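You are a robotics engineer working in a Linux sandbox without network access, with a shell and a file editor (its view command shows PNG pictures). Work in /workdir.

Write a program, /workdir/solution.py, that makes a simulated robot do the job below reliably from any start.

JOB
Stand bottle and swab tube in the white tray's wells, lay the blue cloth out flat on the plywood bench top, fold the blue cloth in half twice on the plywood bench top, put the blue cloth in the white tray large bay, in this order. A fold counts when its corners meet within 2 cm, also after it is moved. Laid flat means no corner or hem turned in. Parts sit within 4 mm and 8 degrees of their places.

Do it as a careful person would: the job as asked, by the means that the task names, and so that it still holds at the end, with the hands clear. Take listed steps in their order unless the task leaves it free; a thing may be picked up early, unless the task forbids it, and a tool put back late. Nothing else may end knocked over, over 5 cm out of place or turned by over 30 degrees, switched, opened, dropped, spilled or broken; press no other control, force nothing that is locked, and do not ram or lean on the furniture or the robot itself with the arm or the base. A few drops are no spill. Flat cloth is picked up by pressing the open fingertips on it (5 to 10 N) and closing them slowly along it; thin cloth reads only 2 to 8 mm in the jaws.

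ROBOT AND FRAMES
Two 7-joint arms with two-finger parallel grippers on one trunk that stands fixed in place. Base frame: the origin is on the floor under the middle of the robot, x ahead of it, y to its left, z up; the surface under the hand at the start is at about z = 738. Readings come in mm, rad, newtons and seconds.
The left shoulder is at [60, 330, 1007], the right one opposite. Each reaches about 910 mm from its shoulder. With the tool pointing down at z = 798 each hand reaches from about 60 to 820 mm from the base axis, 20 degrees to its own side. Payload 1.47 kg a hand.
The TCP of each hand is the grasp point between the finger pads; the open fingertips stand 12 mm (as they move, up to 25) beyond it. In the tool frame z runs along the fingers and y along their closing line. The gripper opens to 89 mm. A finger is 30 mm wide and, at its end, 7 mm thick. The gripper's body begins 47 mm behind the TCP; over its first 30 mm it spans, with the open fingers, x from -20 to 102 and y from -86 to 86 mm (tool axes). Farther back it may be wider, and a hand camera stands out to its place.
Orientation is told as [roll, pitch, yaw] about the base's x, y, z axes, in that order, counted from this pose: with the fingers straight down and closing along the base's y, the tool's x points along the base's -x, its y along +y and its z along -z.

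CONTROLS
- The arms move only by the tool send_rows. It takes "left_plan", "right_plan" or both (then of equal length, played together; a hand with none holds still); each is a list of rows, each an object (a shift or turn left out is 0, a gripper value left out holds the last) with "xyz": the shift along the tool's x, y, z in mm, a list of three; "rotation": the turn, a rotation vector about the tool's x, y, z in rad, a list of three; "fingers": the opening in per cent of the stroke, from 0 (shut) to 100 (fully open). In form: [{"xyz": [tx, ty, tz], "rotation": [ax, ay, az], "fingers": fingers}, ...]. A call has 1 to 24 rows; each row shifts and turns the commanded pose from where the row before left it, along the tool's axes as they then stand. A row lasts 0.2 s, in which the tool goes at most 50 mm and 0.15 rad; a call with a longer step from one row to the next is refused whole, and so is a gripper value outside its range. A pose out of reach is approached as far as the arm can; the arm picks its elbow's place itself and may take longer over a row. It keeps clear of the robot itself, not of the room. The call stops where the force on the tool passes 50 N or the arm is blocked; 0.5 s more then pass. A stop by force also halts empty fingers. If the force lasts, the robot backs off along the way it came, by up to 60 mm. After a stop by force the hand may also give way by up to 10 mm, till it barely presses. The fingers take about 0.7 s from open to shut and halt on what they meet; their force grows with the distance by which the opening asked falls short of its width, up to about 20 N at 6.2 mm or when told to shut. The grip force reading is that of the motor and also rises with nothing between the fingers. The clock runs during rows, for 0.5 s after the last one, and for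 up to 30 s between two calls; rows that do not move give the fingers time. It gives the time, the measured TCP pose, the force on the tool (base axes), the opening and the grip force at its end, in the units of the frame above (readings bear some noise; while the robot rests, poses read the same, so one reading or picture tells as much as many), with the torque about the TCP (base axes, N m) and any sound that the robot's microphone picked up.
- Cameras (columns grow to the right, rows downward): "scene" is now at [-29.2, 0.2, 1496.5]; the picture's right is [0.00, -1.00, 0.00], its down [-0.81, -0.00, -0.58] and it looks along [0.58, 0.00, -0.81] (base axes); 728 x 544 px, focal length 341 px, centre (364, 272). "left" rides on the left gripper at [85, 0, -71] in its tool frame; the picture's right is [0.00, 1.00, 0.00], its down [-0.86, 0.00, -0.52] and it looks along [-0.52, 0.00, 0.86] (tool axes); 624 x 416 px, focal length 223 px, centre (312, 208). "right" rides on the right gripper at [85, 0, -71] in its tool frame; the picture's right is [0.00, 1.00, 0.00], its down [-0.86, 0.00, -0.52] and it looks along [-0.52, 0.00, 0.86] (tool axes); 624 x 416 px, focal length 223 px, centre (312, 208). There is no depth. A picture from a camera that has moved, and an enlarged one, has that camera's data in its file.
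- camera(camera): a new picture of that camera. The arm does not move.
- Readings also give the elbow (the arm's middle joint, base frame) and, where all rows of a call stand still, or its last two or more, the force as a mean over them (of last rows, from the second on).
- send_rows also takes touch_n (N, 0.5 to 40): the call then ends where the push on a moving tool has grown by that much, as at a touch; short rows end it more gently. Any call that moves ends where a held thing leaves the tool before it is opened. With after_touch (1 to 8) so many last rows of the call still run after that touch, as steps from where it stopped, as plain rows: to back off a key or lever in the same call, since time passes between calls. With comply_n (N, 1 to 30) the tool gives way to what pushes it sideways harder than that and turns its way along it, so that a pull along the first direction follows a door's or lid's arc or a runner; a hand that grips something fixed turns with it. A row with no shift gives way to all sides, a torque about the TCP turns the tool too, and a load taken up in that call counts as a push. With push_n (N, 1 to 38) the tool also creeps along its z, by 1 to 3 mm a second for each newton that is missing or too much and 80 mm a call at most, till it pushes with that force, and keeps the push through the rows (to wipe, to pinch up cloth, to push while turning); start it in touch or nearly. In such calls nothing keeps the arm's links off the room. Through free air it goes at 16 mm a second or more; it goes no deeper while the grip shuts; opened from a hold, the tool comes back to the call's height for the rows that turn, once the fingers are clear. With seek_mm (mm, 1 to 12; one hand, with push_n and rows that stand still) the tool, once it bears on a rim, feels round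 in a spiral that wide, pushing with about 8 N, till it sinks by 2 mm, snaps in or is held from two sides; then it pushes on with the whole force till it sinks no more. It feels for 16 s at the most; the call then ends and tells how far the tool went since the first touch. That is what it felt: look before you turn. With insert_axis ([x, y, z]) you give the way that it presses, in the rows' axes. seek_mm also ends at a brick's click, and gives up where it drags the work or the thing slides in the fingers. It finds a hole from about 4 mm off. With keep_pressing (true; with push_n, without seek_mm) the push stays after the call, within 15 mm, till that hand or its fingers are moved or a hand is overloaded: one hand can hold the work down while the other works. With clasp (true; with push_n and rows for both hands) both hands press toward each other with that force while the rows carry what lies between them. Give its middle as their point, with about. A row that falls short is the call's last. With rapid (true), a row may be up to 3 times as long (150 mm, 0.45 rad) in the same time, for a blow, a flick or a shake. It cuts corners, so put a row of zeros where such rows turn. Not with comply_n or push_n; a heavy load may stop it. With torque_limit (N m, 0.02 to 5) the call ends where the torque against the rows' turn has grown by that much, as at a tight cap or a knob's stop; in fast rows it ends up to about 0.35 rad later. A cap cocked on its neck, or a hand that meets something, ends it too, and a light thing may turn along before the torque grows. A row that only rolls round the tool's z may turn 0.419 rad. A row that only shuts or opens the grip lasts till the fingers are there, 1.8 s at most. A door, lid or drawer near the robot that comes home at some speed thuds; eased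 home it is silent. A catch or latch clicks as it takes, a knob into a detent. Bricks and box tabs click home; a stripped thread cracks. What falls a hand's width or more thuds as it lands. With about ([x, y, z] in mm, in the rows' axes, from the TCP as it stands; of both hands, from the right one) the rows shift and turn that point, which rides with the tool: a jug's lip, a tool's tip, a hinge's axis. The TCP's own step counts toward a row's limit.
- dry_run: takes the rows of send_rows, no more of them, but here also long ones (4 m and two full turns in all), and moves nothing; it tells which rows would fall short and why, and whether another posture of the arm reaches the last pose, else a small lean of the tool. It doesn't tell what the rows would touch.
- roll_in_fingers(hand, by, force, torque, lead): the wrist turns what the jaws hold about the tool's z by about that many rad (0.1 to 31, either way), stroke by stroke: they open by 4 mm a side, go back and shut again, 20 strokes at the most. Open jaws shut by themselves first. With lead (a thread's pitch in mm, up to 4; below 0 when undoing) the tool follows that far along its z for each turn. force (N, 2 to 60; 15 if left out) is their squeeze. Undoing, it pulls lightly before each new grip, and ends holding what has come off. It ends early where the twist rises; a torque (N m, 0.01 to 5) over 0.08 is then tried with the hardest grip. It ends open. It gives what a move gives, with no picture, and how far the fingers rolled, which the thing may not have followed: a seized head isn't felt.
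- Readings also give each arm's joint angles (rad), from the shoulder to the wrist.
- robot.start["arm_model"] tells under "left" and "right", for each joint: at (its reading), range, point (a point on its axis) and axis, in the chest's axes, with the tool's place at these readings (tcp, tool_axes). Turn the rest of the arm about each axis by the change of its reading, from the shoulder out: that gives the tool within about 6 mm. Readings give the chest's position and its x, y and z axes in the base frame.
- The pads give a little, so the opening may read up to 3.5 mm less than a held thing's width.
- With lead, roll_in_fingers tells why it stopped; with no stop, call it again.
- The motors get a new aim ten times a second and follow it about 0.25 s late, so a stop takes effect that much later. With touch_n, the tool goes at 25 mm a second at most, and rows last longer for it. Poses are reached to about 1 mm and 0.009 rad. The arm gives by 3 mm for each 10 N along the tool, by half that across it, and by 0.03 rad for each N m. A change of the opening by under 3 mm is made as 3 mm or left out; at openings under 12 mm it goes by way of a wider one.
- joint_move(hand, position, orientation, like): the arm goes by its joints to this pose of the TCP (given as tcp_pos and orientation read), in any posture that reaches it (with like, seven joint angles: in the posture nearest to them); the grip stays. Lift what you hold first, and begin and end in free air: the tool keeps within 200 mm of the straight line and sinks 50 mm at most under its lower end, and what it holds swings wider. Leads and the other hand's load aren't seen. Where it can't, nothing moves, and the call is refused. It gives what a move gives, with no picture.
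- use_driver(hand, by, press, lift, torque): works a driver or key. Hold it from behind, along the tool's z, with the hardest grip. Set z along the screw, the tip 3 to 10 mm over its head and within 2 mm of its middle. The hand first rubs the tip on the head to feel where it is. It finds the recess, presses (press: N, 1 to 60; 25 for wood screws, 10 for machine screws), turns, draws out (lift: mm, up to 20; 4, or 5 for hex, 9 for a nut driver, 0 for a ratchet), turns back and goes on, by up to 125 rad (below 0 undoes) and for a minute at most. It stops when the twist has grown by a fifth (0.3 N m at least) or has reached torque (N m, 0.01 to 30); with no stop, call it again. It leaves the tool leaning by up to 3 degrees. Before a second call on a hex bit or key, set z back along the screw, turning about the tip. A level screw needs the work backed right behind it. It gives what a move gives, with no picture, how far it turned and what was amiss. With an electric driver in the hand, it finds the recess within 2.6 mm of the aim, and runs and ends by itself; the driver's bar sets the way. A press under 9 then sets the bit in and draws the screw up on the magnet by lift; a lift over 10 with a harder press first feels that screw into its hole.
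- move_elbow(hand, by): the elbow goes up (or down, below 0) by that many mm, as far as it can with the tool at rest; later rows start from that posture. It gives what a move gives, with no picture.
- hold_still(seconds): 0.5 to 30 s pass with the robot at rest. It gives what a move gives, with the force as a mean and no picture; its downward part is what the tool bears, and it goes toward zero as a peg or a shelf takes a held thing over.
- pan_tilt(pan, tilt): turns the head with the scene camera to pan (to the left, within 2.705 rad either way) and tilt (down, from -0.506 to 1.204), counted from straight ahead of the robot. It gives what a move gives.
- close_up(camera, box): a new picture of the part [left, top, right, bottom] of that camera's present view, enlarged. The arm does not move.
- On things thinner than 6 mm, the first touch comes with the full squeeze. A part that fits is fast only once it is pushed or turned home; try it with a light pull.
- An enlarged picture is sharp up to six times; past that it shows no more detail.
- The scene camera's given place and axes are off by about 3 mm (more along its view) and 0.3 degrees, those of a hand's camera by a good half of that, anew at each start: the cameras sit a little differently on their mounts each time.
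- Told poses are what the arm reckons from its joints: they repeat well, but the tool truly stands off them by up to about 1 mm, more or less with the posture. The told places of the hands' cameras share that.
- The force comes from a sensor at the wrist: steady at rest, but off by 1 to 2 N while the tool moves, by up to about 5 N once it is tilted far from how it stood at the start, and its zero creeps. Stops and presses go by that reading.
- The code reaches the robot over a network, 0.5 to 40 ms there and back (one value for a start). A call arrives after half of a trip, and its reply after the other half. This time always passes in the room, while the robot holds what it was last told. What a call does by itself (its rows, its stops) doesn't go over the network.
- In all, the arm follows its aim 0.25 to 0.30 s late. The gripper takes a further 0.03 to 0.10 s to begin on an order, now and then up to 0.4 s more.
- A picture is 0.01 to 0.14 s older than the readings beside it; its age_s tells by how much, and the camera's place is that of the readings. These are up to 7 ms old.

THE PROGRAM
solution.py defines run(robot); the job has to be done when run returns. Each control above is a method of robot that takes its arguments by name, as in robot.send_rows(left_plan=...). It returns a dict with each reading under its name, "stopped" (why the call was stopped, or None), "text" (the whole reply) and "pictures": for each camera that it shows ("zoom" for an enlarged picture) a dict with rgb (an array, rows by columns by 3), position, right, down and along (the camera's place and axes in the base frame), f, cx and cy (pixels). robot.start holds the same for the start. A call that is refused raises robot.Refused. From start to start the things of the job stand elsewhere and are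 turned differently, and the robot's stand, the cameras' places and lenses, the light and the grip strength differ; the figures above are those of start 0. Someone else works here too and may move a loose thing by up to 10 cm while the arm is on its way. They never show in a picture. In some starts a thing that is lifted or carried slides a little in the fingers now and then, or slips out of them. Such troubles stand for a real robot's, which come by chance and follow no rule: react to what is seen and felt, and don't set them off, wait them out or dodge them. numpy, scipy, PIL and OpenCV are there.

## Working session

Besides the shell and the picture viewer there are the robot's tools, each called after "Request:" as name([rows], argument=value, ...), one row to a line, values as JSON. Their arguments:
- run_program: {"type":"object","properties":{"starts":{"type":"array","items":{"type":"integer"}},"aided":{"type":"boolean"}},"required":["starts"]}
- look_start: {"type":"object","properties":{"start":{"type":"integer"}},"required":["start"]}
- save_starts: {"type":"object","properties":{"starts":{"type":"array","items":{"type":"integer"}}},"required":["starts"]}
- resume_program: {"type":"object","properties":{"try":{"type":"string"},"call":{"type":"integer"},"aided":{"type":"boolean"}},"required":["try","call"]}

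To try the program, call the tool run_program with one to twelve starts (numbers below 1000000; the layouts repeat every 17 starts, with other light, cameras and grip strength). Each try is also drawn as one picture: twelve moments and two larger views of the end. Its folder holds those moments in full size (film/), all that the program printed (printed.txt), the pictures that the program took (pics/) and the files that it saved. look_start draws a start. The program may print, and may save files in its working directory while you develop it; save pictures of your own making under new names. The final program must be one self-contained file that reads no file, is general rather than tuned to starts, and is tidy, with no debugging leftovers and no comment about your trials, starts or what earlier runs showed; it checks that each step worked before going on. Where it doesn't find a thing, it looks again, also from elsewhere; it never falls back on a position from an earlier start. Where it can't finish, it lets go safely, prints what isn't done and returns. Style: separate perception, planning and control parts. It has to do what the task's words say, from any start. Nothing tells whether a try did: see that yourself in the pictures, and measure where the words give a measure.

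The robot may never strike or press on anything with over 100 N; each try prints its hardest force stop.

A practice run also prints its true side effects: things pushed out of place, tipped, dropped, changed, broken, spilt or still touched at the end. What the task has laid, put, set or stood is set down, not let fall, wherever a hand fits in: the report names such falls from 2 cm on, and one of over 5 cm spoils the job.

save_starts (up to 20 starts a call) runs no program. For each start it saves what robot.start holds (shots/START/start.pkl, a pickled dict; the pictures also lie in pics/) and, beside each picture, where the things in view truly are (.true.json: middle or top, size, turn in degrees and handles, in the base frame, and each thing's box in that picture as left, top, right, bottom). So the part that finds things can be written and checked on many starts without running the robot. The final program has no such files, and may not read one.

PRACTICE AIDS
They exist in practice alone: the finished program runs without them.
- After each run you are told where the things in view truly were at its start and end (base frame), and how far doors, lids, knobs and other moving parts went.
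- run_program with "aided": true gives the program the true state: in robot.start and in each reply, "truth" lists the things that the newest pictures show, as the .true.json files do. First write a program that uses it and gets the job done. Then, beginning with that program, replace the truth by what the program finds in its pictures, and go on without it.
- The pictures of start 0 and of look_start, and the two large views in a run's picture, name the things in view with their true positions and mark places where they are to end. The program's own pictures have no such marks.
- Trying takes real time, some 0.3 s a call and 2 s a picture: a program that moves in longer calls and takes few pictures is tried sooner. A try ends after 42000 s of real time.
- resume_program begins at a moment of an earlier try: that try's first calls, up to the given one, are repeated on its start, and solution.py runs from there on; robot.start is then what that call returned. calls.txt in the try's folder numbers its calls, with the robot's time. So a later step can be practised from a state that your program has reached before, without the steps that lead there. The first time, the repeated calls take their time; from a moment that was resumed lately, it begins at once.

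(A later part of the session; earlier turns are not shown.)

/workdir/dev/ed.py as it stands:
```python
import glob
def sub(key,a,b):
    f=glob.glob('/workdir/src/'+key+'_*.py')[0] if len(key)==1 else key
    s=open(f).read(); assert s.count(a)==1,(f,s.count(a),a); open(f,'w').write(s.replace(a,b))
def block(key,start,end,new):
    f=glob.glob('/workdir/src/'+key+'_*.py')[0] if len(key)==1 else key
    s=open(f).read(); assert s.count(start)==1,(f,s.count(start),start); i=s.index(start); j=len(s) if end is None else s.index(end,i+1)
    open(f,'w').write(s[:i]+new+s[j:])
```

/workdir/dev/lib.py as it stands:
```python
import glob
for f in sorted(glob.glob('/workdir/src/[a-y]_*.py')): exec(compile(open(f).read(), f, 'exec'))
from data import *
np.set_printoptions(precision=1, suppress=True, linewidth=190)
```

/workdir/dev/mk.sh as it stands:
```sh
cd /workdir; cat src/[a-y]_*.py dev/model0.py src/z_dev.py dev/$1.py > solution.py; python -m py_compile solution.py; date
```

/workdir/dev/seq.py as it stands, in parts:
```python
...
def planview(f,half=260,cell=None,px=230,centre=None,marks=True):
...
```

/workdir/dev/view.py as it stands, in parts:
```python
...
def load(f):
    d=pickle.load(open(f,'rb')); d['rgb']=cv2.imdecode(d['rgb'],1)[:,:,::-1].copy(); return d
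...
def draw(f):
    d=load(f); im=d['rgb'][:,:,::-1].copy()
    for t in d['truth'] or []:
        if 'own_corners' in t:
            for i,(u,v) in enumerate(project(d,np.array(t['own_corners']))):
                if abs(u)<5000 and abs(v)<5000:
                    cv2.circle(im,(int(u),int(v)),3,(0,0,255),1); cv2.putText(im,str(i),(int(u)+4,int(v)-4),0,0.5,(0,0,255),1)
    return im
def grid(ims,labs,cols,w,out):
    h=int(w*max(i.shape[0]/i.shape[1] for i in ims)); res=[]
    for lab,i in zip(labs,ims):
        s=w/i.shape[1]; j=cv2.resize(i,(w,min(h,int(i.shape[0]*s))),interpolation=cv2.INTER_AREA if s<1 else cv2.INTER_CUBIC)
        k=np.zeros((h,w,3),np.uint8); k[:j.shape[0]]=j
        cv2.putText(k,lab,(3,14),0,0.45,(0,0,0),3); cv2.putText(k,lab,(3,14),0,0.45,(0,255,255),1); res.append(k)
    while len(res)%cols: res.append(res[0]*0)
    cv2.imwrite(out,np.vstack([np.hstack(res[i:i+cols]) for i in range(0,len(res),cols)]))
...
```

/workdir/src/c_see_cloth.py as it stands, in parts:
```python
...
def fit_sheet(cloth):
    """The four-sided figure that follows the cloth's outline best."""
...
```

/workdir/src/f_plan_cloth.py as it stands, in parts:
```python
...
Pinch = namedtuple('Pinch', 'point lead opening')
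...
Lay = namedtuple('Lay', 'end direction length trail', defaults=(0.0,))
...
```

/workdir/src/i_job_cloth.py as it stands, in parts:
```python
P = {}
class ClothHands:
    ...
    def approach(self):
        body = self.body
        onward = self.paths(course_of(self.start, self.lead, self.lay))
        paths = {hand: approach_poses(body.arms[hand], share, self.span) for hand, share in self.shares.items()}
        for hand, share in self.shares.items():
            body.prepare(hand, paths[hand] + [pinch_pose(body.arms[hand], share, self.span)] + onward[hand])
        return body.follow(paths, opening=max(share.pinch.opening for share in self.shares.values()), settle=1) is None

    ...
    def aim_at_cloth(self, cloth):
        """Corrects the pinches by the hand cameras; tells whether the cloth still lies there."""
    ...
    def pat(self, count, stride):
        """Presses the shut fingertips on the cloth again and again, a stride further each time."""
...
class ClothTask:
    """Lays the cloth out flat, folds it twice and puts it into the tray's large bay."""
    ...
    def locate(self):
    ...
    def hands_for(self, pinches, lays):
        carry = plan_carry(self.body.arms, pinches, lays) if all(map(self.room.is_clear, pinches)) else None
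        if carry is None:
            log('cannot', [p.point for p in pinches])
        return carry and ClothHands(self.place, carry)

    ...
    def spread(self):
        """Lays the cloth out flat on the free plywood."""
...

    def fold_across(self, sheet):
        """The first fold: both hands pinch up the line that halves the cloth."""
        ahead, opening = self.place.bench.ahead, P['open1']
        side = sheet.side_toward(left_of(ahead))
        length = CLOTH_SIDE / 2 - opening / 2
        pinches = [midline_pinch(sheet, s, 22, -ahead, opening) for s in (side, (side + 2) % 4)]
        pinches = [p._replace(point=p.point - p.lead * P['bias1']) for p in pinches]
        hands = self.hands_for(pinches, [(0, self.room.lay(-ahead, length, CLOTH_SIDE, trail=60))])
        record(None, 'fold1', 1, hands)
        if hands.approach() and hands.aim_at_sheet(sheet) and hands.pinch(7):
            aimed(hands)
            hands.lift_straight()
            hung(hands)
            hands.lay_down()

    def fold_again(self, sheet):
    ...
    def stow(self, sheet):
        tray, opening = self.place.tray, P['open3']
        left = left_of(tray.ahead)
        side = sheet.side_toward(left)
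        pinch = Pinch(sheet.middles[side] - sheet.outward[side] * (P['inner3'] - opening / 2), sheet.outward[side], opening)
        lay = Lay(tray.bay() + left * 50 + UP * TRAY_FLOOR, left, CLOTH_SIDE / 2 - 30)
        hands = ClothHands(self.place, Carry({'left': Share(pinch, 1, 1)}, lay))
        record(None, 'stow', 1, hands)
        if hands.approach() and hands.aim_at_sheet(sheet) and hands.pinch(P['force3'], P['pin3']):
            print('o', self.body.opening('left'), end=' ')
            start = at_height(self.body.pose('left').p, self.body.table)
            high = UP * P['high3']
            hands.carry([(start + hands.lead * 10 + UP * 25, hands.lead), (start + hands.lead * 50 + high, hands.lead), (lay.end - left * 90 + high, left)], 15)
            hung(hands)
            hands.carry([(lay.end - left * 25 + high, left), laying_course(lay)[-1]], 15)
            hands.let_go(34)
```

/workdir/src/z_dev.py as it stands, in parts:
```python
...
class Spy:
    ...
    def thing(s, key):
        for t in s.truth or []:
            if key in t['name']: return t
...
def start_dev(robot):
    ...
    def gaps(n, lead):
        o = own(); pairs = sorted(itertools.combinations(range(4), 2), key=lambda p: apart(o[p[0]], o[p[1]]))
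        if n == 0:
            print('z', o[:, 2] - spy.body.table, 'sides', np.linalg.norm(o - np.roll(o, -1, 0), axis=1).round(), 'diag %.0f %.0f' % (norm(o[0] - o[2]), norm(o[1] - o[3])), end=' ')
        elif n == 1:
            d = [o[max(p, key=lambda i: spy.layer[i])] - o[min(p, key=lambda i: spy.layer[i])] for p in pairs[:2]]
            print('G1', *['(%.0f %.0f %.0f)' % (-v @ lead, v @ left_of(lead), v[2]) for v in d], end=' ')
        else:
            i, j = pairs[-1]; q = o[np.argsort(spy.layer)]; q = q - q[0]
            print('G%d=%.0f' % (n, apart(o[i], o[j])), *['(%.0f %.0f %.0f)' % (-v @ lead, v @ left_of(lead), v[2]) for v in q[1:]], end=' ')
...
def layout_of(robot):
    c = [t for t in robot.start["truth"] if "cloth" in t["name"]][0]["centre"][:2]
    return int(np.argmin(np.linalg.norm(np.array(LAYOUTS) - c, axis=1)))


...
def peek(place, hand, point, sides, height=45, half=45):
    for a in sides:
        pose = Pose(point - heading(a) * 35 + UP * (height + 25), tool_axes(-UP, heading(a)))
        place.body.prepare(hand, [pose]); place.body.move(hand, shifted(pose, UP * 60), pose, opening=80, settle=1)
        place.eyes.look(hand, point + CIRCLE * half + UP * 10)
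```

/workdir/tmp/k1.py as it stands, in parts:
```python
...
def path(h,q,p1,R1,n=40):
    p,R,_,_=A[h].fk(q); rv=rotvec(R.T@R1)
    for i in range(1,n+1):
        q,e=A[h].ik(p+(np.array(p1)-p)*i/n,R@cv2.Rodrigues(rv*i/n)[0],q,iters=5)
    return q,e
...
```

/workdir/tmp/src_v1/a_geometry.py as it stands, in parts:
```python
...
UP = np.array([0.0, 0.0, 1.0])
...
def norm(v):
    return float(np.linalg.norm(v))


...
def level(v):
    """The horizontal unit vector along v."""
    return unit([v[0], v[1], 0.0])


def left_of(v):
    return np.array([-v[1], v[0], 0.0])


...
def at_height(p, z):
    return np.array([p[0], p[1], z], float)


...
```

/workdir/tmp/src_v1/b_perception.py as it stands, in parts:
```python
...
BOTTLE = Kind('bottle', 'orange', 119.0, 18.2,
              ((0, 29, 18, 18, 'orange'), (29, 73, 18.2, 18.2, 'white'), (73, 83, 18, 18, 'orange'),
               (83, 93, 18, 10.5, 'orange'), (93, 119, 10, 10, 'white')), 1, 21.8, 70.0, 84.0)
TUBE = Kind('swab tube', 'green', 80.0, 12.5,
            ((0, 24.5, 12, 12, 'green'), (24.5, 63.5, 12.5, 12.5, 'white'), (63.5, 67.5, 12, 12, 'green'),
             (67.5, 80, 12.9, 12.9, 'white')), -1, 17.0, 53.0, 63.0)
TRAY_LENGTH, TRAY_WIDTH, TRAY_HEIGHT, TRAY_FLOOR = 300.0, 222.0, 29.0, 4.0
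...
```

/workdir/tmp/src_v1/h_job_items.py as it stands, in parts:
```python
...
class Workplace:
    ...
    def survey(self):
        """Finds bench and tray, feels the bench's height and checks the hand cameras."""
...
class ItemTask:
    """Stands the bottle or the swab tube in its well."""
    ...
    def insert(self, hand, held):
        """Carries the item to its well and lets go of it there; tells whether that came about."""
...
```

View /workdir/tmp/a.png

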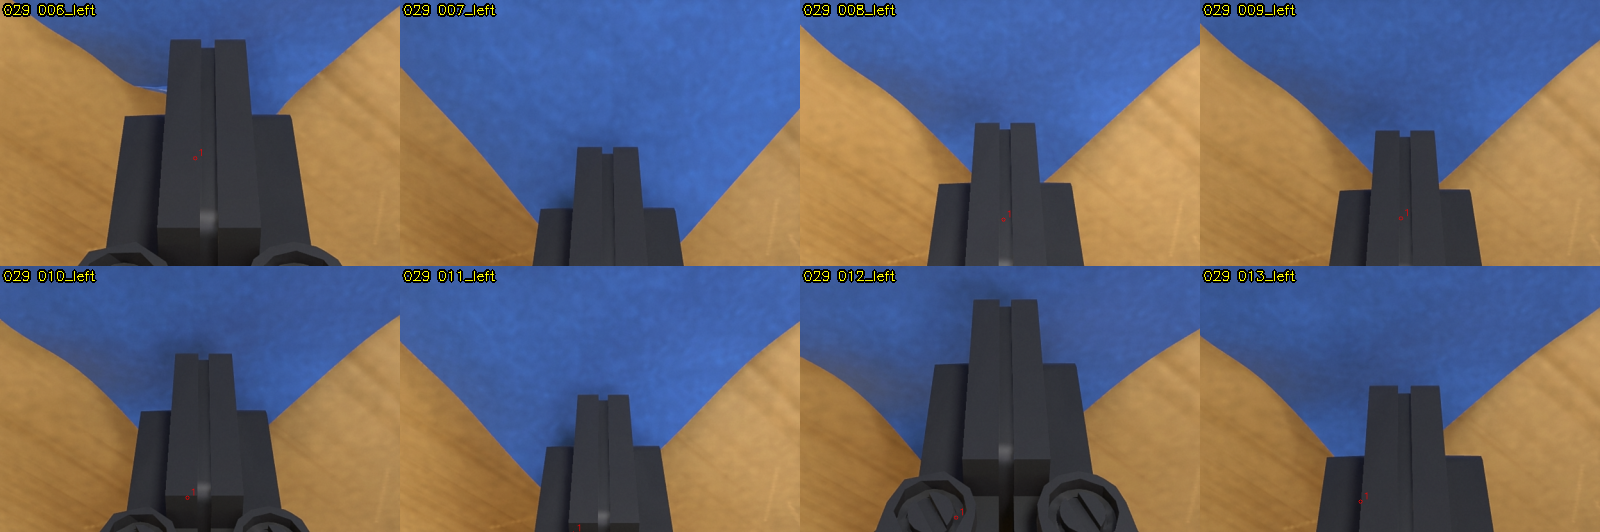

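```bash
cd /workdir; cat tmp/t13.py; python tmp/t13.py 021 2>&1 | cut -c1-230 | head -60
```

```text
import sys,os,re; sys.path.insert(0,'dev')
from lib import *
run=sys.argv[1]
for D in sorted(glob.glob(f'runs/{run}_start*'),key=lambda d:int(d.split('start')[1])):
    out=D[9:]+': '; z0=None
    for l in open(D+'/log.txt'):
        if '>> state' in l:
            o=np.array(eval(l[l.index('[['):])); A=float(l.split()[3]); z0=z0 or o[:,2].min()
            if A>0.93:
                d=norm(o[0]-o[2])-norm(o[1]-o[3]); out+='z%s d%.0f '%(','.join('%.0f'%v for v in o[:,2]-z0),d)
        elif '>> #' in l:
            w=l.split()
            if w[3]=='fold1': break
            out+=('D ' if w[3]=='draw' else '['+' '.join(w[6:-2])+']')
        elif '>> pinched' in l: out+='%s '%('!' if max(eval(l[l.index('['):]))>7 else '')
    print(out)
start0: [3:17] [3:21 0:79] [2:51 3:13] [0:29 1:29] z0,1,0,14 d12 D z0,0,0,13 d13 
start1: [3:22] [3:46 1:28]! [0:22 3:12]! [1:27 0:7] D z0,4,1,14 d-22 [1:34 2:37] z0,0,0,13 d13 D z0,4,0,13 d1 
start2: [3:30] [1:23 2:55] [0:30 1:25] D z0,0,0,0 d16 
start3: [3:19] [2:53 3:18]! [3:32 0:37]! [2:62 3:14] [0:32 1:29] D z0,2,0,7 d-0 
start4: [3:16] [2:29 3:30] [3:39 0:30]! [0:33 1:17] z0,3,0,0 d50 D z0,0,0,0 d37 [2:27 3:30] z0,0,2,0 d19 D z0,0,0,0 d21 
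start5: [3:10] [2:38 3:24] [0:29 1:26] D z2,6,0,1 d11 
start6: [2:56 3:19] [0:32 1:3] D [3:30 0:32] z0,15,10,0 d26 D z0,13,4,0 d16 
start7: [3:14] [3:24] [1:14] [3:41 0:50] [0:55 3:51] [3:40 2:35] D [2:33 1:9] D z0,0,0,0 d27 [3:28 2:26] z0,0,0,0 d42 D 
start8: [0:32] [0:5 2:30] [0:60 2:37] [1:28 0:26] D [2:31 1:27] z11,0,1,5 d14 D z0,0,0,5 d21 
start9: [3:14] [1:34 2:37]! [0:33 1:35] D [2:33 3:26]! z0,17,8,0 d15 D z0,23,7,0 d16 [0:29 1:22] z0,27,6,0 d28 D z0,26,4,0 d25 
start10: [3:25] [1:24 3:40]! [0:30 1:34] [3:25 0:36] [0:31 1:29] z2,7,15,17 d22 D z0,7,13,15 d27 [2:23 3:19] D z0,9,5,21 d54 [0:35 1:27] z0,0,8,22 d73 D z0,3,7,22 d55 [2:27 3:31] 
start11: [3:13] [3:19 1:32] [0:19 3:29] [2:22 3:25] D [3:30 0:28] z0,3,0,4 d-9 D z9,3,0,3 d-2 [1:30 2:32] z6,5,0,3 d-7 D z11,6,0,1 d-2 
```

```bash
cd /workdir; cat > tmp/e.py <<'EOF'
import sys; sys.path.insert(0,'dev')
from ed import *
sub('i',"left * 50 + UP * TRAY_FLOOR","left * 60 + UP * TRAY_FLOOR")
sub('i',"    def fold_across(self, sheet):","""    def pat_stack(self, cloth, sheet):
        way = self.place.tray.ahead - left_of(self.place.tray.ahead)
        corner = max(sheet.corners, key=lambda c: c @ way)
        pinch = Pinch(corner - level(way) * 52, level(way), 0)
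        hands = self.hands_for([pinch], [(0, Lay(pinch.point, pinch.lead, 0))])
        if hands and hands.approach() and hands.aim_at_cloth(cloth):
            hands.pat(4, 11)

    def fold_across(self, sheet):""")
EOF
python tmp/e.py
cat > dev/x5.py <<'EOF'
def run(robot):
    spy, place = start_dev(robot)
    try:
        n = layout_of(robot)
        P.update(opening=(40, 46)[n % 2], moves=13, open1=44, bias1=3, open2=(50, 60)[n // 2 % 2], force2=(7, 10)[n // 4 % 2], pat=6)
        P.update(inset2=16, inset2s=16, bias2=2, close=(99, 3.5)[n % 3 == 0], open3=42, inner3=30, force3=7, pin3=1, high3=55)
        place.survey()
        ok = [ItemTask(place, kind).run() for kind in (BOTTLE, TUBE)]
        if not all(ok): print('items', ok)
        task = ClothTask(place); left = left_of(place.bench.ahead)
        sheet = task.spread(); gaps(0, None); P['close'] = 3.5
        task.fold_across(sheet); sheet = fit_sheet(task.locate()); gaps(1, -place.bench.ahead)
        task.fold_again(sheet); cloth = task.locate(); gaps(2, left)
        spy.tag = '_peek'; peek(place, 'right', at_height(np.mean(spy.thing('cloth')['own_corners'], axis=0), place.body.table), [-0.8], 30); spy.tag = ''
        task.pat_stack(cloth, fit_sheet(cloth)); cloth = task.locate(); gaps(2, left)
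        task.stow(fit_sheet(cloth)); task.locate(); gaps(3, left)
    except Failure as e: print(e)
    except Exception:
        print(traceback.format_exc()[-500:])
EOF
python - <<'EOF'
import sys; sys.path.insert(0,'/workdir/dev')
from ed import *
sub('z',"""print('z', o[:, 2] - spy.body.table, 'sides', np.linalg.norm(o - np.roll(o, -1, 0), axis=1).round(), 'diag %.0f %.0f' % (norm(o[0] - o[2]), norm(o[1] - o[3])), end=' ')""","""print('z%.0f,%.0f,%.0f,%.0f' % tuple(o[:, 2] - spy.body.table), 'diag %.0f %.0f' % (norm(o[0] - o[2]), norm(o[1] - o[3])), end=' ')""")
EOF
sh dev/mk.sh x5
```

```text
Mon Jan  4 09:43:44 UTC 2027
```

Request:
run_program(starts=[17,18,19,20,21,22,23,29,30,31,32,33], aided=true)

```text
start 17: the program ran to its end; ended at 510 s after 264 calls; force stops 0; side effects: none; picture: runs/030_start17/film.png
truly, at the start (base frame, mm): orange cleaner bottle middle [381.0, -198.0, 757.0], turned -98.0 degrees; green swab tube middle [392.0, -288.0, 751.0], turned -100.0 degrees; blue cloth middle [565.0, -233.0, 760.0], its own corners [[686.0, -295.0, 739.0], [641.0, -213.0, 739.0], [492.0, -171.0, 742.0], [517.0, -290.0, 759.0]], 27% lying open; plywood bench top top [669.0, 214.0, 738.0], turned -89.0 degrees; white tray large bay top [434.0, 308.0, 742.0], turned -89.0 degrees; white cleaning tray middle [471.0, 309.0, 753.0], turned -89.0 degrees
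truly, at the end (base frame, mm): orange cleaner bottle middle [582.0, 363.0, 803.0], turned -73.0 degrees; green swab tube middle [585.0, 257.0, 783.0], turned -74.0 degrees; blue cloth middle [428.0, 302.0, 745.0], its own corners [[502.0, 227.0, 744.0], [504.0, 226.0, 743.0], [510.0, 222.0, 747.0], [509.0, 222.0, 746.0]], 26% lying open; plywood bench top top [669.0, 214.0, 738.0], turned -89.0 degrees; white tray large bay top [434.0, 308.0, 742.0], turned -89.0 degrees; white cleaning tray middle [471.0, 309.0, 753.0], turned -89.0 degrees
27 s 42 p 72 p 78 p 85 D 88 p 97 D 99 z7,1,1,1 diag 466 464 fold1 aim -4 -4 o 2.5 2.5 50 G1 (2 0 1) (4 3 0) fold2 aim -1 -1 o 4.0 3.2 26 G2=23 (-9 -7 0) (14 -10 0) (14 -8 0) 26 G2=23 (-9 -7 0) (14 -10 0) (14 -8 0) stow o 3.5 26 G3=9 (1 -2 -1) (5 -8 3) (5 -7 2)

start 18: the program ran to its end; ended at 389 s after 202 calls; force stops 0; side effects: screen cloth on the floor; picture: runs/030_start18/film.png
truly, at the start (base frame, mm): orange cleaner bottle middle [436.0, -287.0, 761.0], turned -100.0 degrees; green swab tube middle [441.0, -367.0, 756.0], turned -106.0 degrees; blue cloth middle [597.0, -334.0, 764.0], its own corners [[709.0, -410.0, 744.0], [674.0, -322.0, 744.0], [532.0, -265.0, 745.0], [542.0, -390.0, 755.0]], 26% lying open; plywood bench top top [752.0, 98.0, 743.0], turned -96.0 degrees; white tray large bay top [532.0, 220.0, 747.0], turned -96.0 degrees; white cleaning tray middle [568.0, 216.0, 757.0], turned -96.0 degrees
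truly, at the end (base frame, mm): orange cleaner bottle middle [682.0, 256.0, 805.0], turned -54.0 degrees; green swab tube middle [672.0, 153.0, 786.0], turned -87.0 degrees; blue cloth middle [293.0, -228.0, 15.0], its own corners [[337.0, -219.0, 12.0], [335.0, -139.0, 18.0], [192.0, -171.0, 17.0], [334.0, -404.0, 24.0]], 35% lying open; plywood bench top top [752.0, 98.0, 743.0], turned -96.0 degrees; white tray large bay top [532.0, 219.0, 747.0], turned -96.0 degrees; white cleaning tray middle [568.0, 216.0, 757.0], turned -96.0 degrees
26 s 26 s 24 s [225] missed 24 s 18 s 25 s 37 p the cloth is not in sight

start 19: the program ran to its end; ended at 550 s after 280 calls; force stops 0; side effects: none; picture: runs/030_start19/film.png
truly, at the start (base frame, mm): orange cleaner bottle middle [427.0, -161.0, 760.0], turned -85.0 degrees; green swab tube middle [424.0, -218.0, 754.0], turned -91.0 degrees; blue cloth middle [579.0, -156.0, 762.0], its own corners [[704.0, -212.0, 742.0], [654.0, -131.0, 742.0], [504.0, -99.0, 742.0], [529.0, -219.0, 753.0]], 28% lying open; plywood bench top top [659.0, 296.0, 742.0], turned -86.0 degrees; white tray large bay top [421.0, 378.0, 745.0], turned -86.0 degrees; white cleaning tray middle [457.0, 381.0, 756.0], turned -86.0 degrees
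truly, at the end (base frame, mm): orange cleaner bottle middle [560.0, 440.0, 804.0], turned -59.0 degrees; green swab tube middle [568.0, 337.0, 785.0], turned -73.0 degrees; blue cloth middle [548.0, 6.0, 743.0], its own corners [[699.0, 182.0, 742.0], [414.0, 123.0, 744.0], [391.0, -172.0, 742.0], [688.0, -121.0, 780.0]], 95% lying open; plywood bench top top [659.0, 296.0, 742.0], turned -86.0 degrees; white tray large bay top [421.0, 378.0, 745.0], turned -86.0 degrees; white cleaning tray middle [457.0, 381.0, 756.0], turned -86.0 degrees
[30] uncover 24 s 42 p 58 p 85 D 91 p 96 D 97 p 96 D 97 p 90 D 97 p 95 D 98 p the cloth could not be laid flat

start 20: the program ran to its end; ended at 594 s after 286 calls; force stops 0; side effects: none; picture: runs/030_start20/film.png
truly, at the start (base frame, mm): orange cleaner bottle middle [358.0, -181.0, 756.0], turned -83.0 degrees; green swab tube middle [299.0, -245.0, 751.0], turned -83.0 degrees; blue cloth middle [484.0, -222.0, 760.0], its own corners [[600.0, -291.0, 738.0], [561.0, -205.0, 738.0], [417.0, -152.0, 738.0], [430.0, -278.0, 743.0]], 26% lying open; plywood bench top top [625.0, 218.0, 738.0], turned -93.0 degrees; white tray large bay top [399.0, 332.0, 742.0], turned -93.0 degrees; white cleaning tray middle [436.0, 329.0, 752.0], turned -93.0 degrees
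truly, at the end (base frame, mm): orange cleaner bottle middle [552.0, 375.0, 802.0], turned -90.0 degrees; green swab tube middle [545.0, 269.0, 782.0], turned -71.0 degrees; blue cloth middle [455.0, -107.0, 740.0], its own corners [[635.0, 44.0, 742.0], [315.0, 65.0, 753.0], [279.0, -256.0, 738.0], [585.0, -275.0, 740.0]], 96% lying open; plywood bench top top [625.0, 218.0, 738.0], turned -93.0 degrees; white tray large bay top [399.0, 331.0, 742.0], turned -94.0 degrees; test monitor middle [596.0, -682.0, 834.0], turned -93.0 degrees
[29] uncover 27 s 33 p 35 p 84 D 94 p 96 D 96 p 96 D 96 p 92 D 97 p 91 D 98 p the cloth could not be laid flat

start 21: the program ran to its end; ended at 466 s after 244 calls; force stops 0; side effects: none; picture: runs/030_start21/film.png
truly, at the start (base frame, mm): orange cleaner bottle middle [358.0, -93.0, 751.0], turned -111.0 degrees; green swab tube middle [397.0, -184.0, 745.0], turned -67.0 degrees; blue cloth middle [552.0, -158.0, 754.0], its own corners [[660.0, -241.0, 733.0], [630.0, -152.0, 733.0], [492.0, -84.0, 736.0], [496.0, -205.0, 754.0]], 27% lying open; plywood bench top top [735.0, 262.0, 733.0], turned -99.0 degrees; white tray large bay top [522.0, 398.0, 736.0], turned -99.0 degrees; white cleaning tray middle [558.0, 392.0, 747.0], turned -99.0 degrees
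truly, at the end (base frame, mm): orange cleaner bottle middle [676.0, 434.0, 796.0], turned -75.0 degrees; green swab tube middle [657.0, 330.0, 777.0], turned -87.0 degrees; blue cloth middle [533.0, 412.0, 739.0], its own corners [[601.0, 325.0, 737.0], [589.0, 326.0, 743.0], [598.0, 322.0, 745.0], [597.0, 320.0, 737.0]], 26% lying open; plywood bench top top [735.0, 262.0, 733.0], turned -99.0 degrees; white tray large bay top [523.0, 409.0, 736.0], turned -100.0 degrees; white cleaning tray middle [558.0, 403.0, 747.0], turned -100.0 degrees; test monitor middle [617.0, -630.0, 829.0], turned -99.0 degrees
27 s 38 p 59 p 93 D 97 p 94 D 100 z2,7,2,2 diag 470 461 fold1 aim -3 -3 o 2.1 2.4 50 G1 (4 1 0) (1 -11 1) fold2 aim -5 -5 o 3.8 3.1 26 G2=25 (-4 -20 1) (11 -11 9) (17 -18 5) 26 G2=25 (-4 -20 1) (11 -11 9) (17 -18 5) stow o 3.5 26 G3=12 (-6 -3 0) (-5 9 6) (-2 -1 8)

start 22: the program ran to its end; ended at 468 s after 248 calls; force stops 0; side effects: none; picture: runs/030_start22/film.png
truly, at the start (base frame, mm): orange cleaner bottle middle [419.0, -183.0, 762.0], turned -96.0 degrees; green swab tube middle [418.0, -252.0, 756.0], turned -100.0 degrees; blue cloth middle [567.0, -228.0, 765.0], its own corners [[683.0, -296.0, 745.0], [643.0, -211.0, 745.0], [497.0, -161.0, 748.0], [517.0, -281.0, 765.0]], 26% lying open; plywood bench top top [694.0, 213.0, 744.0], turned -92.0 degrees; white tray large bay top [467.0, 321.0, 748.0], turned -92.0 degrees; white cleaning tray middle [503.0, 319.0, 758.0], turned -92.0 degrees
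truly, at the end (base frame, mm): orange cleaner bottle middle [613.0, 370.0, 806.0], turned -77.0 degrees; green swab tube middle [609.0, 270.0, 787.0], turned -7.0 degrees; blue cloth middle [467.0, 316.0, 750.0], its own corners [[541.0, 231.0, 756.0], [539.0, 238.0, 748.0], [541.0, 233.0, 749.0], [542.0, 233.0, 749.0]], 26% lying open; plywood bench top top [694.0, 213.0, 744.0], turned -92.0 degrees; white tray large bay top [468.0, 326.0, 748.0], turned -93.0 degrees; white cleaning tray middle [504.0, 325.0, 758.0], turned -93.0 degrees
27 s 29 p 39 p 89 D 90 p 94 D 98 z9,9,2,18 diag 467 458 fold1 aim -1 -1 o 2.3 2.3 52 G1 (2 1 8) (2 3 -2) fold2 aim 1 1 o 4.9 3.0 26 G2=44 (-37 14 -4) (4 -2 6) (3 -0 1) 26 G2=44 (-37 14 -4) (4 -2 6) (3 -0 1) stow o 4.2 26 G3=7 (-5 2 -1) (2 -0 7) (-0 -1 0)

start 23: the program ran to its end; ended at 410 s after 224 calls; force stops 0; side effects: none; picture: runs/030_start23/film.png
truly, at the start (base frame, mm): orange cleaner bottle middle [508.0, -157.0, 752.0], turned -86.0 degrees; green swab tube middle [486.0, -221.0, 746.0], turned -71.0 degrees; blue cloth middle [656.0, -151.0, 754.0], its own corners [[784.0, -202.0, 734.0], [731.0, -123.0, 734.0], [580.0, -96.0, 734.0], [609.0, -219.0, 737.0]], 28% lying open; plywood bench top top [723.0, 304.0, 734.0], turned -84.0 degrees; white tray large bay top [482.0, 379.0, 737.0], turned -84.0 degrees; white cleaning tray middle [519.0, 383.0, 748.0], turned -84.0 degrees; test monitor middle [845.0, -588.0, 830.0], turned -84.0 degrees
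truly, at the end (base frame, mm): orange cleaner bottle middle [624.0, 448.0, 798.0], turned -55.0 degrees; green swab tube middle [636.0, 340.0, 778.0], turned -86.0 degrees; blue cloth middle [458.0, 345.0, 747.0], its own corners [[590.0, 351.0, 738.0], [577.0, 327.0, 738.0], [460.0, 216.0, 734.0], [453.0, 214.0, 758.0]], 33% lying open; plywood bench top top [723.0, 304.0, 734.0], turned -84.0 degrees; white tray large bay top [482.0, 379.0, 737.0], turned -84.0 degrees; white cleaning tray middle [519.0, 383.0, 748.0], turned -84.0 degrees
[29] uncover 26 s 34 p 52 p 94 D 98 z2,2,2,2 diag 470 462 fold1 aim -5 -5 o 2.4 2.0 49 G1 (-1 2 1) (8 5 1) fold2 aim -3 -3 o 12.8 10.8 34 G2=182 (13 -165 0) (10 -175 0) (73 -4 0) 34 G2=182 (13 -165 0) (10 -175 0) (73 -4 0) stow o 2.4 33 G3=194 (-97 -129 4) (-120 -144 4) (1 7 24)

start 29: the program ran to its end; ended at 394 s after 214 calls; force stops 0; side effects: none; picture: runs/030_start29/film.png
truly, at the start (base frame, mm): orange cleaner bottle middle [410.0, -111.0, 759.0], turned -80.0 degrees; green swab tube middle [390.0, -213.0, 753.0], turned -63.0 degrees; blue cloth middle [579.0, -142.0, 762.0], its own corners [[699.0, -206.0, 741.0], [656.0, -123.0, 741.0], [508.0, -79.0, 744.0], [531.0, -198.0, 762.0]], 27% lying open; plywood bench top top [690.0, 303.0, 741.0], turned -90.0 degrees; white tray large bay top [458.0, 402.0, 744.0], turned -90.0 degrees
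truly, at the end (base frame, mm): orange cleaner bottle middle [603.0, 458.0, 803.0], turned -72.0 degrees; green swab tube middle [602.0, 354.0, 784.0], turned -72.0 degrees; blue cloth middle [453.0, 389.0, 753.0], its own corners [[559.0, 335.0, 745.0], [546.0, 334.0, 745.0], [464.0, 281.0, 785.0], [498.0, 288.0, 770.0]], 29% lying open; plywood bench top top [690.0, 303.0, 741.0], turned -90.0 degrees; white tray large bay top [457.0, 408.0, 744.0], turned -90.0 degrees; white cleaning tray middle [493.0, 407.0, 755.0], turned -90.0 degrees; test monitor middle [722.0, -597.0, 837.0], turned -90.0 degrees
27 s 47 p 66 p 97 D 98 z1,5,7,18 diag 463 463 fold1 aim -2 -2 o 2.3 2.0 51 G1 (3 -4 3) (6 -2 0) fold2 aim 2 2 o 2.3 2.9 27 G2=83 (-32 -77 -2) (-15 -75 -2) (-4 -1 -2) 27 G2=83 (-32 -77 -2) (-15 -75 -2) (-4 -1 -2) stow o 2.0 29 G3=109 (-53 -82 -40) (-54 -95 -40) (-7 -34 -15)

start 30: the program ran to its end; ended at 279 s after 148 calls; force stops 0; side effects: screen cloth on the floor; picture: runs/030_start30/film.png
truly, at the start (base frame, mm): orange cleaner bottle middle [476.0, -141.0, 756.0], turned -92.0 degrees; green swab tube middle [454.0, -210.0, 750.0], turned -75.0 degrees; blue cloth middle [639.0, -135.0, 757.0], its own corners [[770.0, -172.0, 738.0], [710.0, -98.0, 738.0], [558.0, -88.0, 738.0], [600.0, -204.0, 744.0]], 28% lying open; plywood bench top top [658.0, 326.0, 737.0], turned -78.0 degrees; white tray large bay top [410.0, 375.0, 741.0], turned -78.0 degrees; white cleaning tray middle [447.0, 383.0, 752.0], turned -78.0 degrees
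truly, at the end (base frame, mm): orange cleaner bottle middle [535.0, 532.0, 803.0], turned -65.0 degrees; green swab tube middle [557.0, 427.0, 783.0], turned -67.0 degrees; blue cloth middle [361.0, 8.0, 13.0], its own corners [[473.0, -7.0, -2.0], [398.0, 20.0, -1.0], [389.0, 144.0, -2.0], [276.0, 53.0, -1.0]], 26% lying open; plywood bench top top [658.0, 326.0, 737.0], turned -78.0 degrees; white tray large bay top [398.0, 447.0, 741.0], turned -78.0 degrees; white cleaning tray middle [435.0, 455.0, 752.0], turned -78.0 degrees
[70] The bottle slipped. 28 s 55 p the cloth is not in sight

start 31: the program ran to its end; ended at 533 s after 272 calls; force stops 0; side effects: none; picture: runs/030_start31/film.png
truly, at the start (base frame, mm): orange cleaner bottle middle [352.0, -143.0, 749.0], turned -85.0 degrees; green swab tube middle [388.0, -241.0, 743.0], turned -87.0 degrees; blue cloth middle [559.0, -216.0, 752.0], its own corners [[680.0, -276.0, 731.0], [634.0, -194.0, 731.0], [485.0, -154.0, 734.0], [512.0, -273.0, 751.0]], 27% lying open; plywood bench top top [656.0, 233.0, 730.0], turned -88.0 degrees; white tray large bay top [420.0, 324.0, 734.0], turned -88.0 degrees; white cleaning tray middle [457.0, 326.0, 745.0], turned -88.0 degrees
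truly, at the end (base frame, mm): orange cleaner bottle middle [569.0, 383.0, 795.0], turned -75.0 degrees; green swab tube middle [573.0, 275.0, 776.0], turned -17.0 degrees; blue cloth middle [456.0, -25.0, 731.0], its own corners [[628.0, -187.0, 731.0], [320.0, -164.0, 731.0], [286.0, 136.0, 731.0], [610.0, 130.0, 731.0]], 98% lying open; plywood bench top top [656.0, 233.0, 730.0], turned -88.0 degrees; white tray large bay top [420.0, 324.0, 734.0], turned -88.0 degrees; white cleaning tray middle [457.0, 325.0, 745.0], turned -88.0 degrees
27 s 47 p [183] missed 47 p 54 p 94 D 97 p 97 D 98 p 96 D 100 p 99 D 99 p 97 D the cloth could not be laid flat

start 32: the program ran to its end; ended at 429 s after 228 calls; force stops 0; side effects: none; picture: runs/030_start32/film.png
truly, at the start (base frame, mm): orange cleaner bottle middle [358.0, -112.0, 751.0], turned -103.0 degrees; green swab tube middle [355.0, -205.0, 745.0], turned -83.0 degrees; blue cloth middle [518.0, -154.0, 753.0], its own corners [[634.0, -227.0, 733.0], [596.0, -140.0, 733.0], [452.0, -79.0, 737.0], [460.0, -209.0, 740.0]], 28% lying open; plywood bench top top [666.0, 281.0, 732.0], turned -94.0 degrees; white tray large bay top [442.0, 399.0, 736.0], turned -94.0 degrees; white cleaning tray middle [480.0, 396.0, 747.0], turned -94.0 degrees
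truly, at the end (base frame, mm): orange cleaner bottle middle [596.0, 440.0, 797.0], turned -69.0 degrees; green swab tube middle [588.0, 332.0, 778.0], turned -78.0 degrees; blue cloth middle [433.0, 393.0, 739.0], its own corners [[473.0, 311.0, 739.0], [496.0, 290.0, 737.0], [495.0, 284.0, 745.0], [459.0, 296.0, 741.0]], 29% lying open; plywood bench top top [666.0, 281.0, 732.0], turned -94.0 degrees; white tray large bay top [442.0, 399.0, 736.0], turned -94.0 degrees; white cleaning tray middle [480.0, 396.0, 747.0], turned -94.0 degrees; test monitor middle [623.0, -618.0, 829.0], turned -94.0 degrees
28 s 35 p 82 D 88 p 93 D 98 z1,2,1,10 diag 465 468 fold1 aim -3 -3 o 2.5 2.2 49 G1 (-0 -3 2) (3 7 1) fold2 aim -1 -1 o 3.6 4.3 28 G2=71 (-48 53 0) (7 39 2) (10 35 0) 28 G2=71 (-48 53 0) (7 39 2) (10 35 0) stow o 3.6 29 G3=38 (-6 -1 -8) (-25 24 -6) (-9 37 -4)

start 33: the program ran to its end; ended at 389 s after 218 calls; force stops 0; side effects: none; picture: runs/030_start33/film.png
truly, at the start (base frame, mm): orange cleaner bottle middle [400.0, -189.0, 758.0], turned -94.0 degrees; green swab tube middle [409.0, -248.0, 753.0], turned -84.0 degrees; blue cloth middle [558.0, -215.0, 761.0], its own corners [[684.0, -268.0, 741.0], [632.0, -189.0, 741.0], [481.0, -158.0, 743.0], [514.0, -277.0, 758.0]], 27% lying open; plywood bench top top [631.0, 238.0, 740.0], turned -85.0 degrees; white tray large bay top [391.0, 316.0, 744.0], turned -85.0 degrees; white cleaning tray middle [427.0, 320.0, 754.0], turned -85.0 degrees; test monitor middle [739.0, -656.0, 837.0], turned -85.0 degrees
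truly, at the end (base frame, mm): orange cleaner bottle middle [533.0, 380.0, 803.0], turned -9.0 degrees; green swab tube middle [541.0, 275.0, 784.0], turned -27.0 degrees; blue cloth middle [397.0, 315.0, 748.0], its own corners [[491.0, 250.0, 750.0], [476.0, 272.0, 758.0], [490.0, 251.0, 746.0], [488.0, 254.0, 746.0]], 26% lying open; plywood bench top top [631.0, 238.0, 740.0], turned -85.0 degrees; white tray large bay top [391.0, 316.0, 744.0], turned -85.0 degrees; white cleaning tray middle [427.0, 319.0, 754.0], turned -85.0 degrees
28 s 42 p 75 p 96 D 97 z2,12,2,2 diag 472 443 fold1 aim -5 -5 o 2.4 2.4 50 G1 (3 -12 -1) (-6 -20 9) fold2 aim -5 -5 o 2.8 4.0 25 G2=25 (1 -2 -1) (-20 0 13) (4 -5 5) 25 G2=25 (1 -2 -1) (-20 0 13) (4 -5 5) stow o 2.8 26 G3=27 (3 -2 0) (-19 10 12) (4 -3 4)
```

```bash
cd /workdir; cat > dev/f2.py <<'EOF'
"""f2.py run px starts : strip, hung2 (hand), packet, peek, end"""
import sys,os; sys.path.insert(0,'dev')
from lib import *
from seq import planview
import view
run=sys.argv[1]; px=int(sys.argv[2]); ims=[];labs=[]
def square(f):
    im=view.draw(f)[:,:,::-1]; h,w=im.shape[:2]; return im[:,(w-h)//2:(w+h)//2].copy()
for s in sys.argv[3:]:
    D=f'runs/{run}_start{s}'; row=[]
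    acts=[(int(a[-7:-4]),pickle.load(open(a,'rb'))) for a in sorted(glob.glob(D+'/act*.pkl'))]
    for n,(k,act) in enumerate(acts):
        if act['name'] not in ('fold2','stow'): continue
        k0=k; k1=acts[n+1][0] if n+1<len(acts) else 999
        while not os.path.exists(D+'/snap%03d_scene.pkl'%k): k-=1
        im,P=planview(D+'/snap%03d_scene.pkl'%k,half=190 if act['name'].startswith('fold') else 120,px=px)
        for p,n in act['pinches']: cv2.arrowedLine(im,P(p-n*23),P(p+n*23),(255,255,0),1,tipLength=0.2)
        row.append((im,f"{s}#{k} {act['name']}"))
        if act['name']=='fold2':
          for f in sorted(glob.glob(D+'/snap*_hung.pkl')+glob.glob(D+'/snap*_peek.pkl')):
            if k0<int(os.path.basename(f)[4:7])<=k1: row.append((square(f),os.path.basename(f)[8:-4]))
    row.append((planview(sorted(glob.glob(D+'/snap*_scene.pkl'))[-1],half=150,px=px)[0],'end'))
    row=row[:6]
    while len(row)<6: row.append((row[0][0]*0,''))
    ims+=[i for i,l in row]; labs+=[l for i,l in row]
grid(ims,6,px,labs=labs)
EOF
python dev/f2.py 030 250 17 21 22 23 29 32 33
```

```text
(no output)
```

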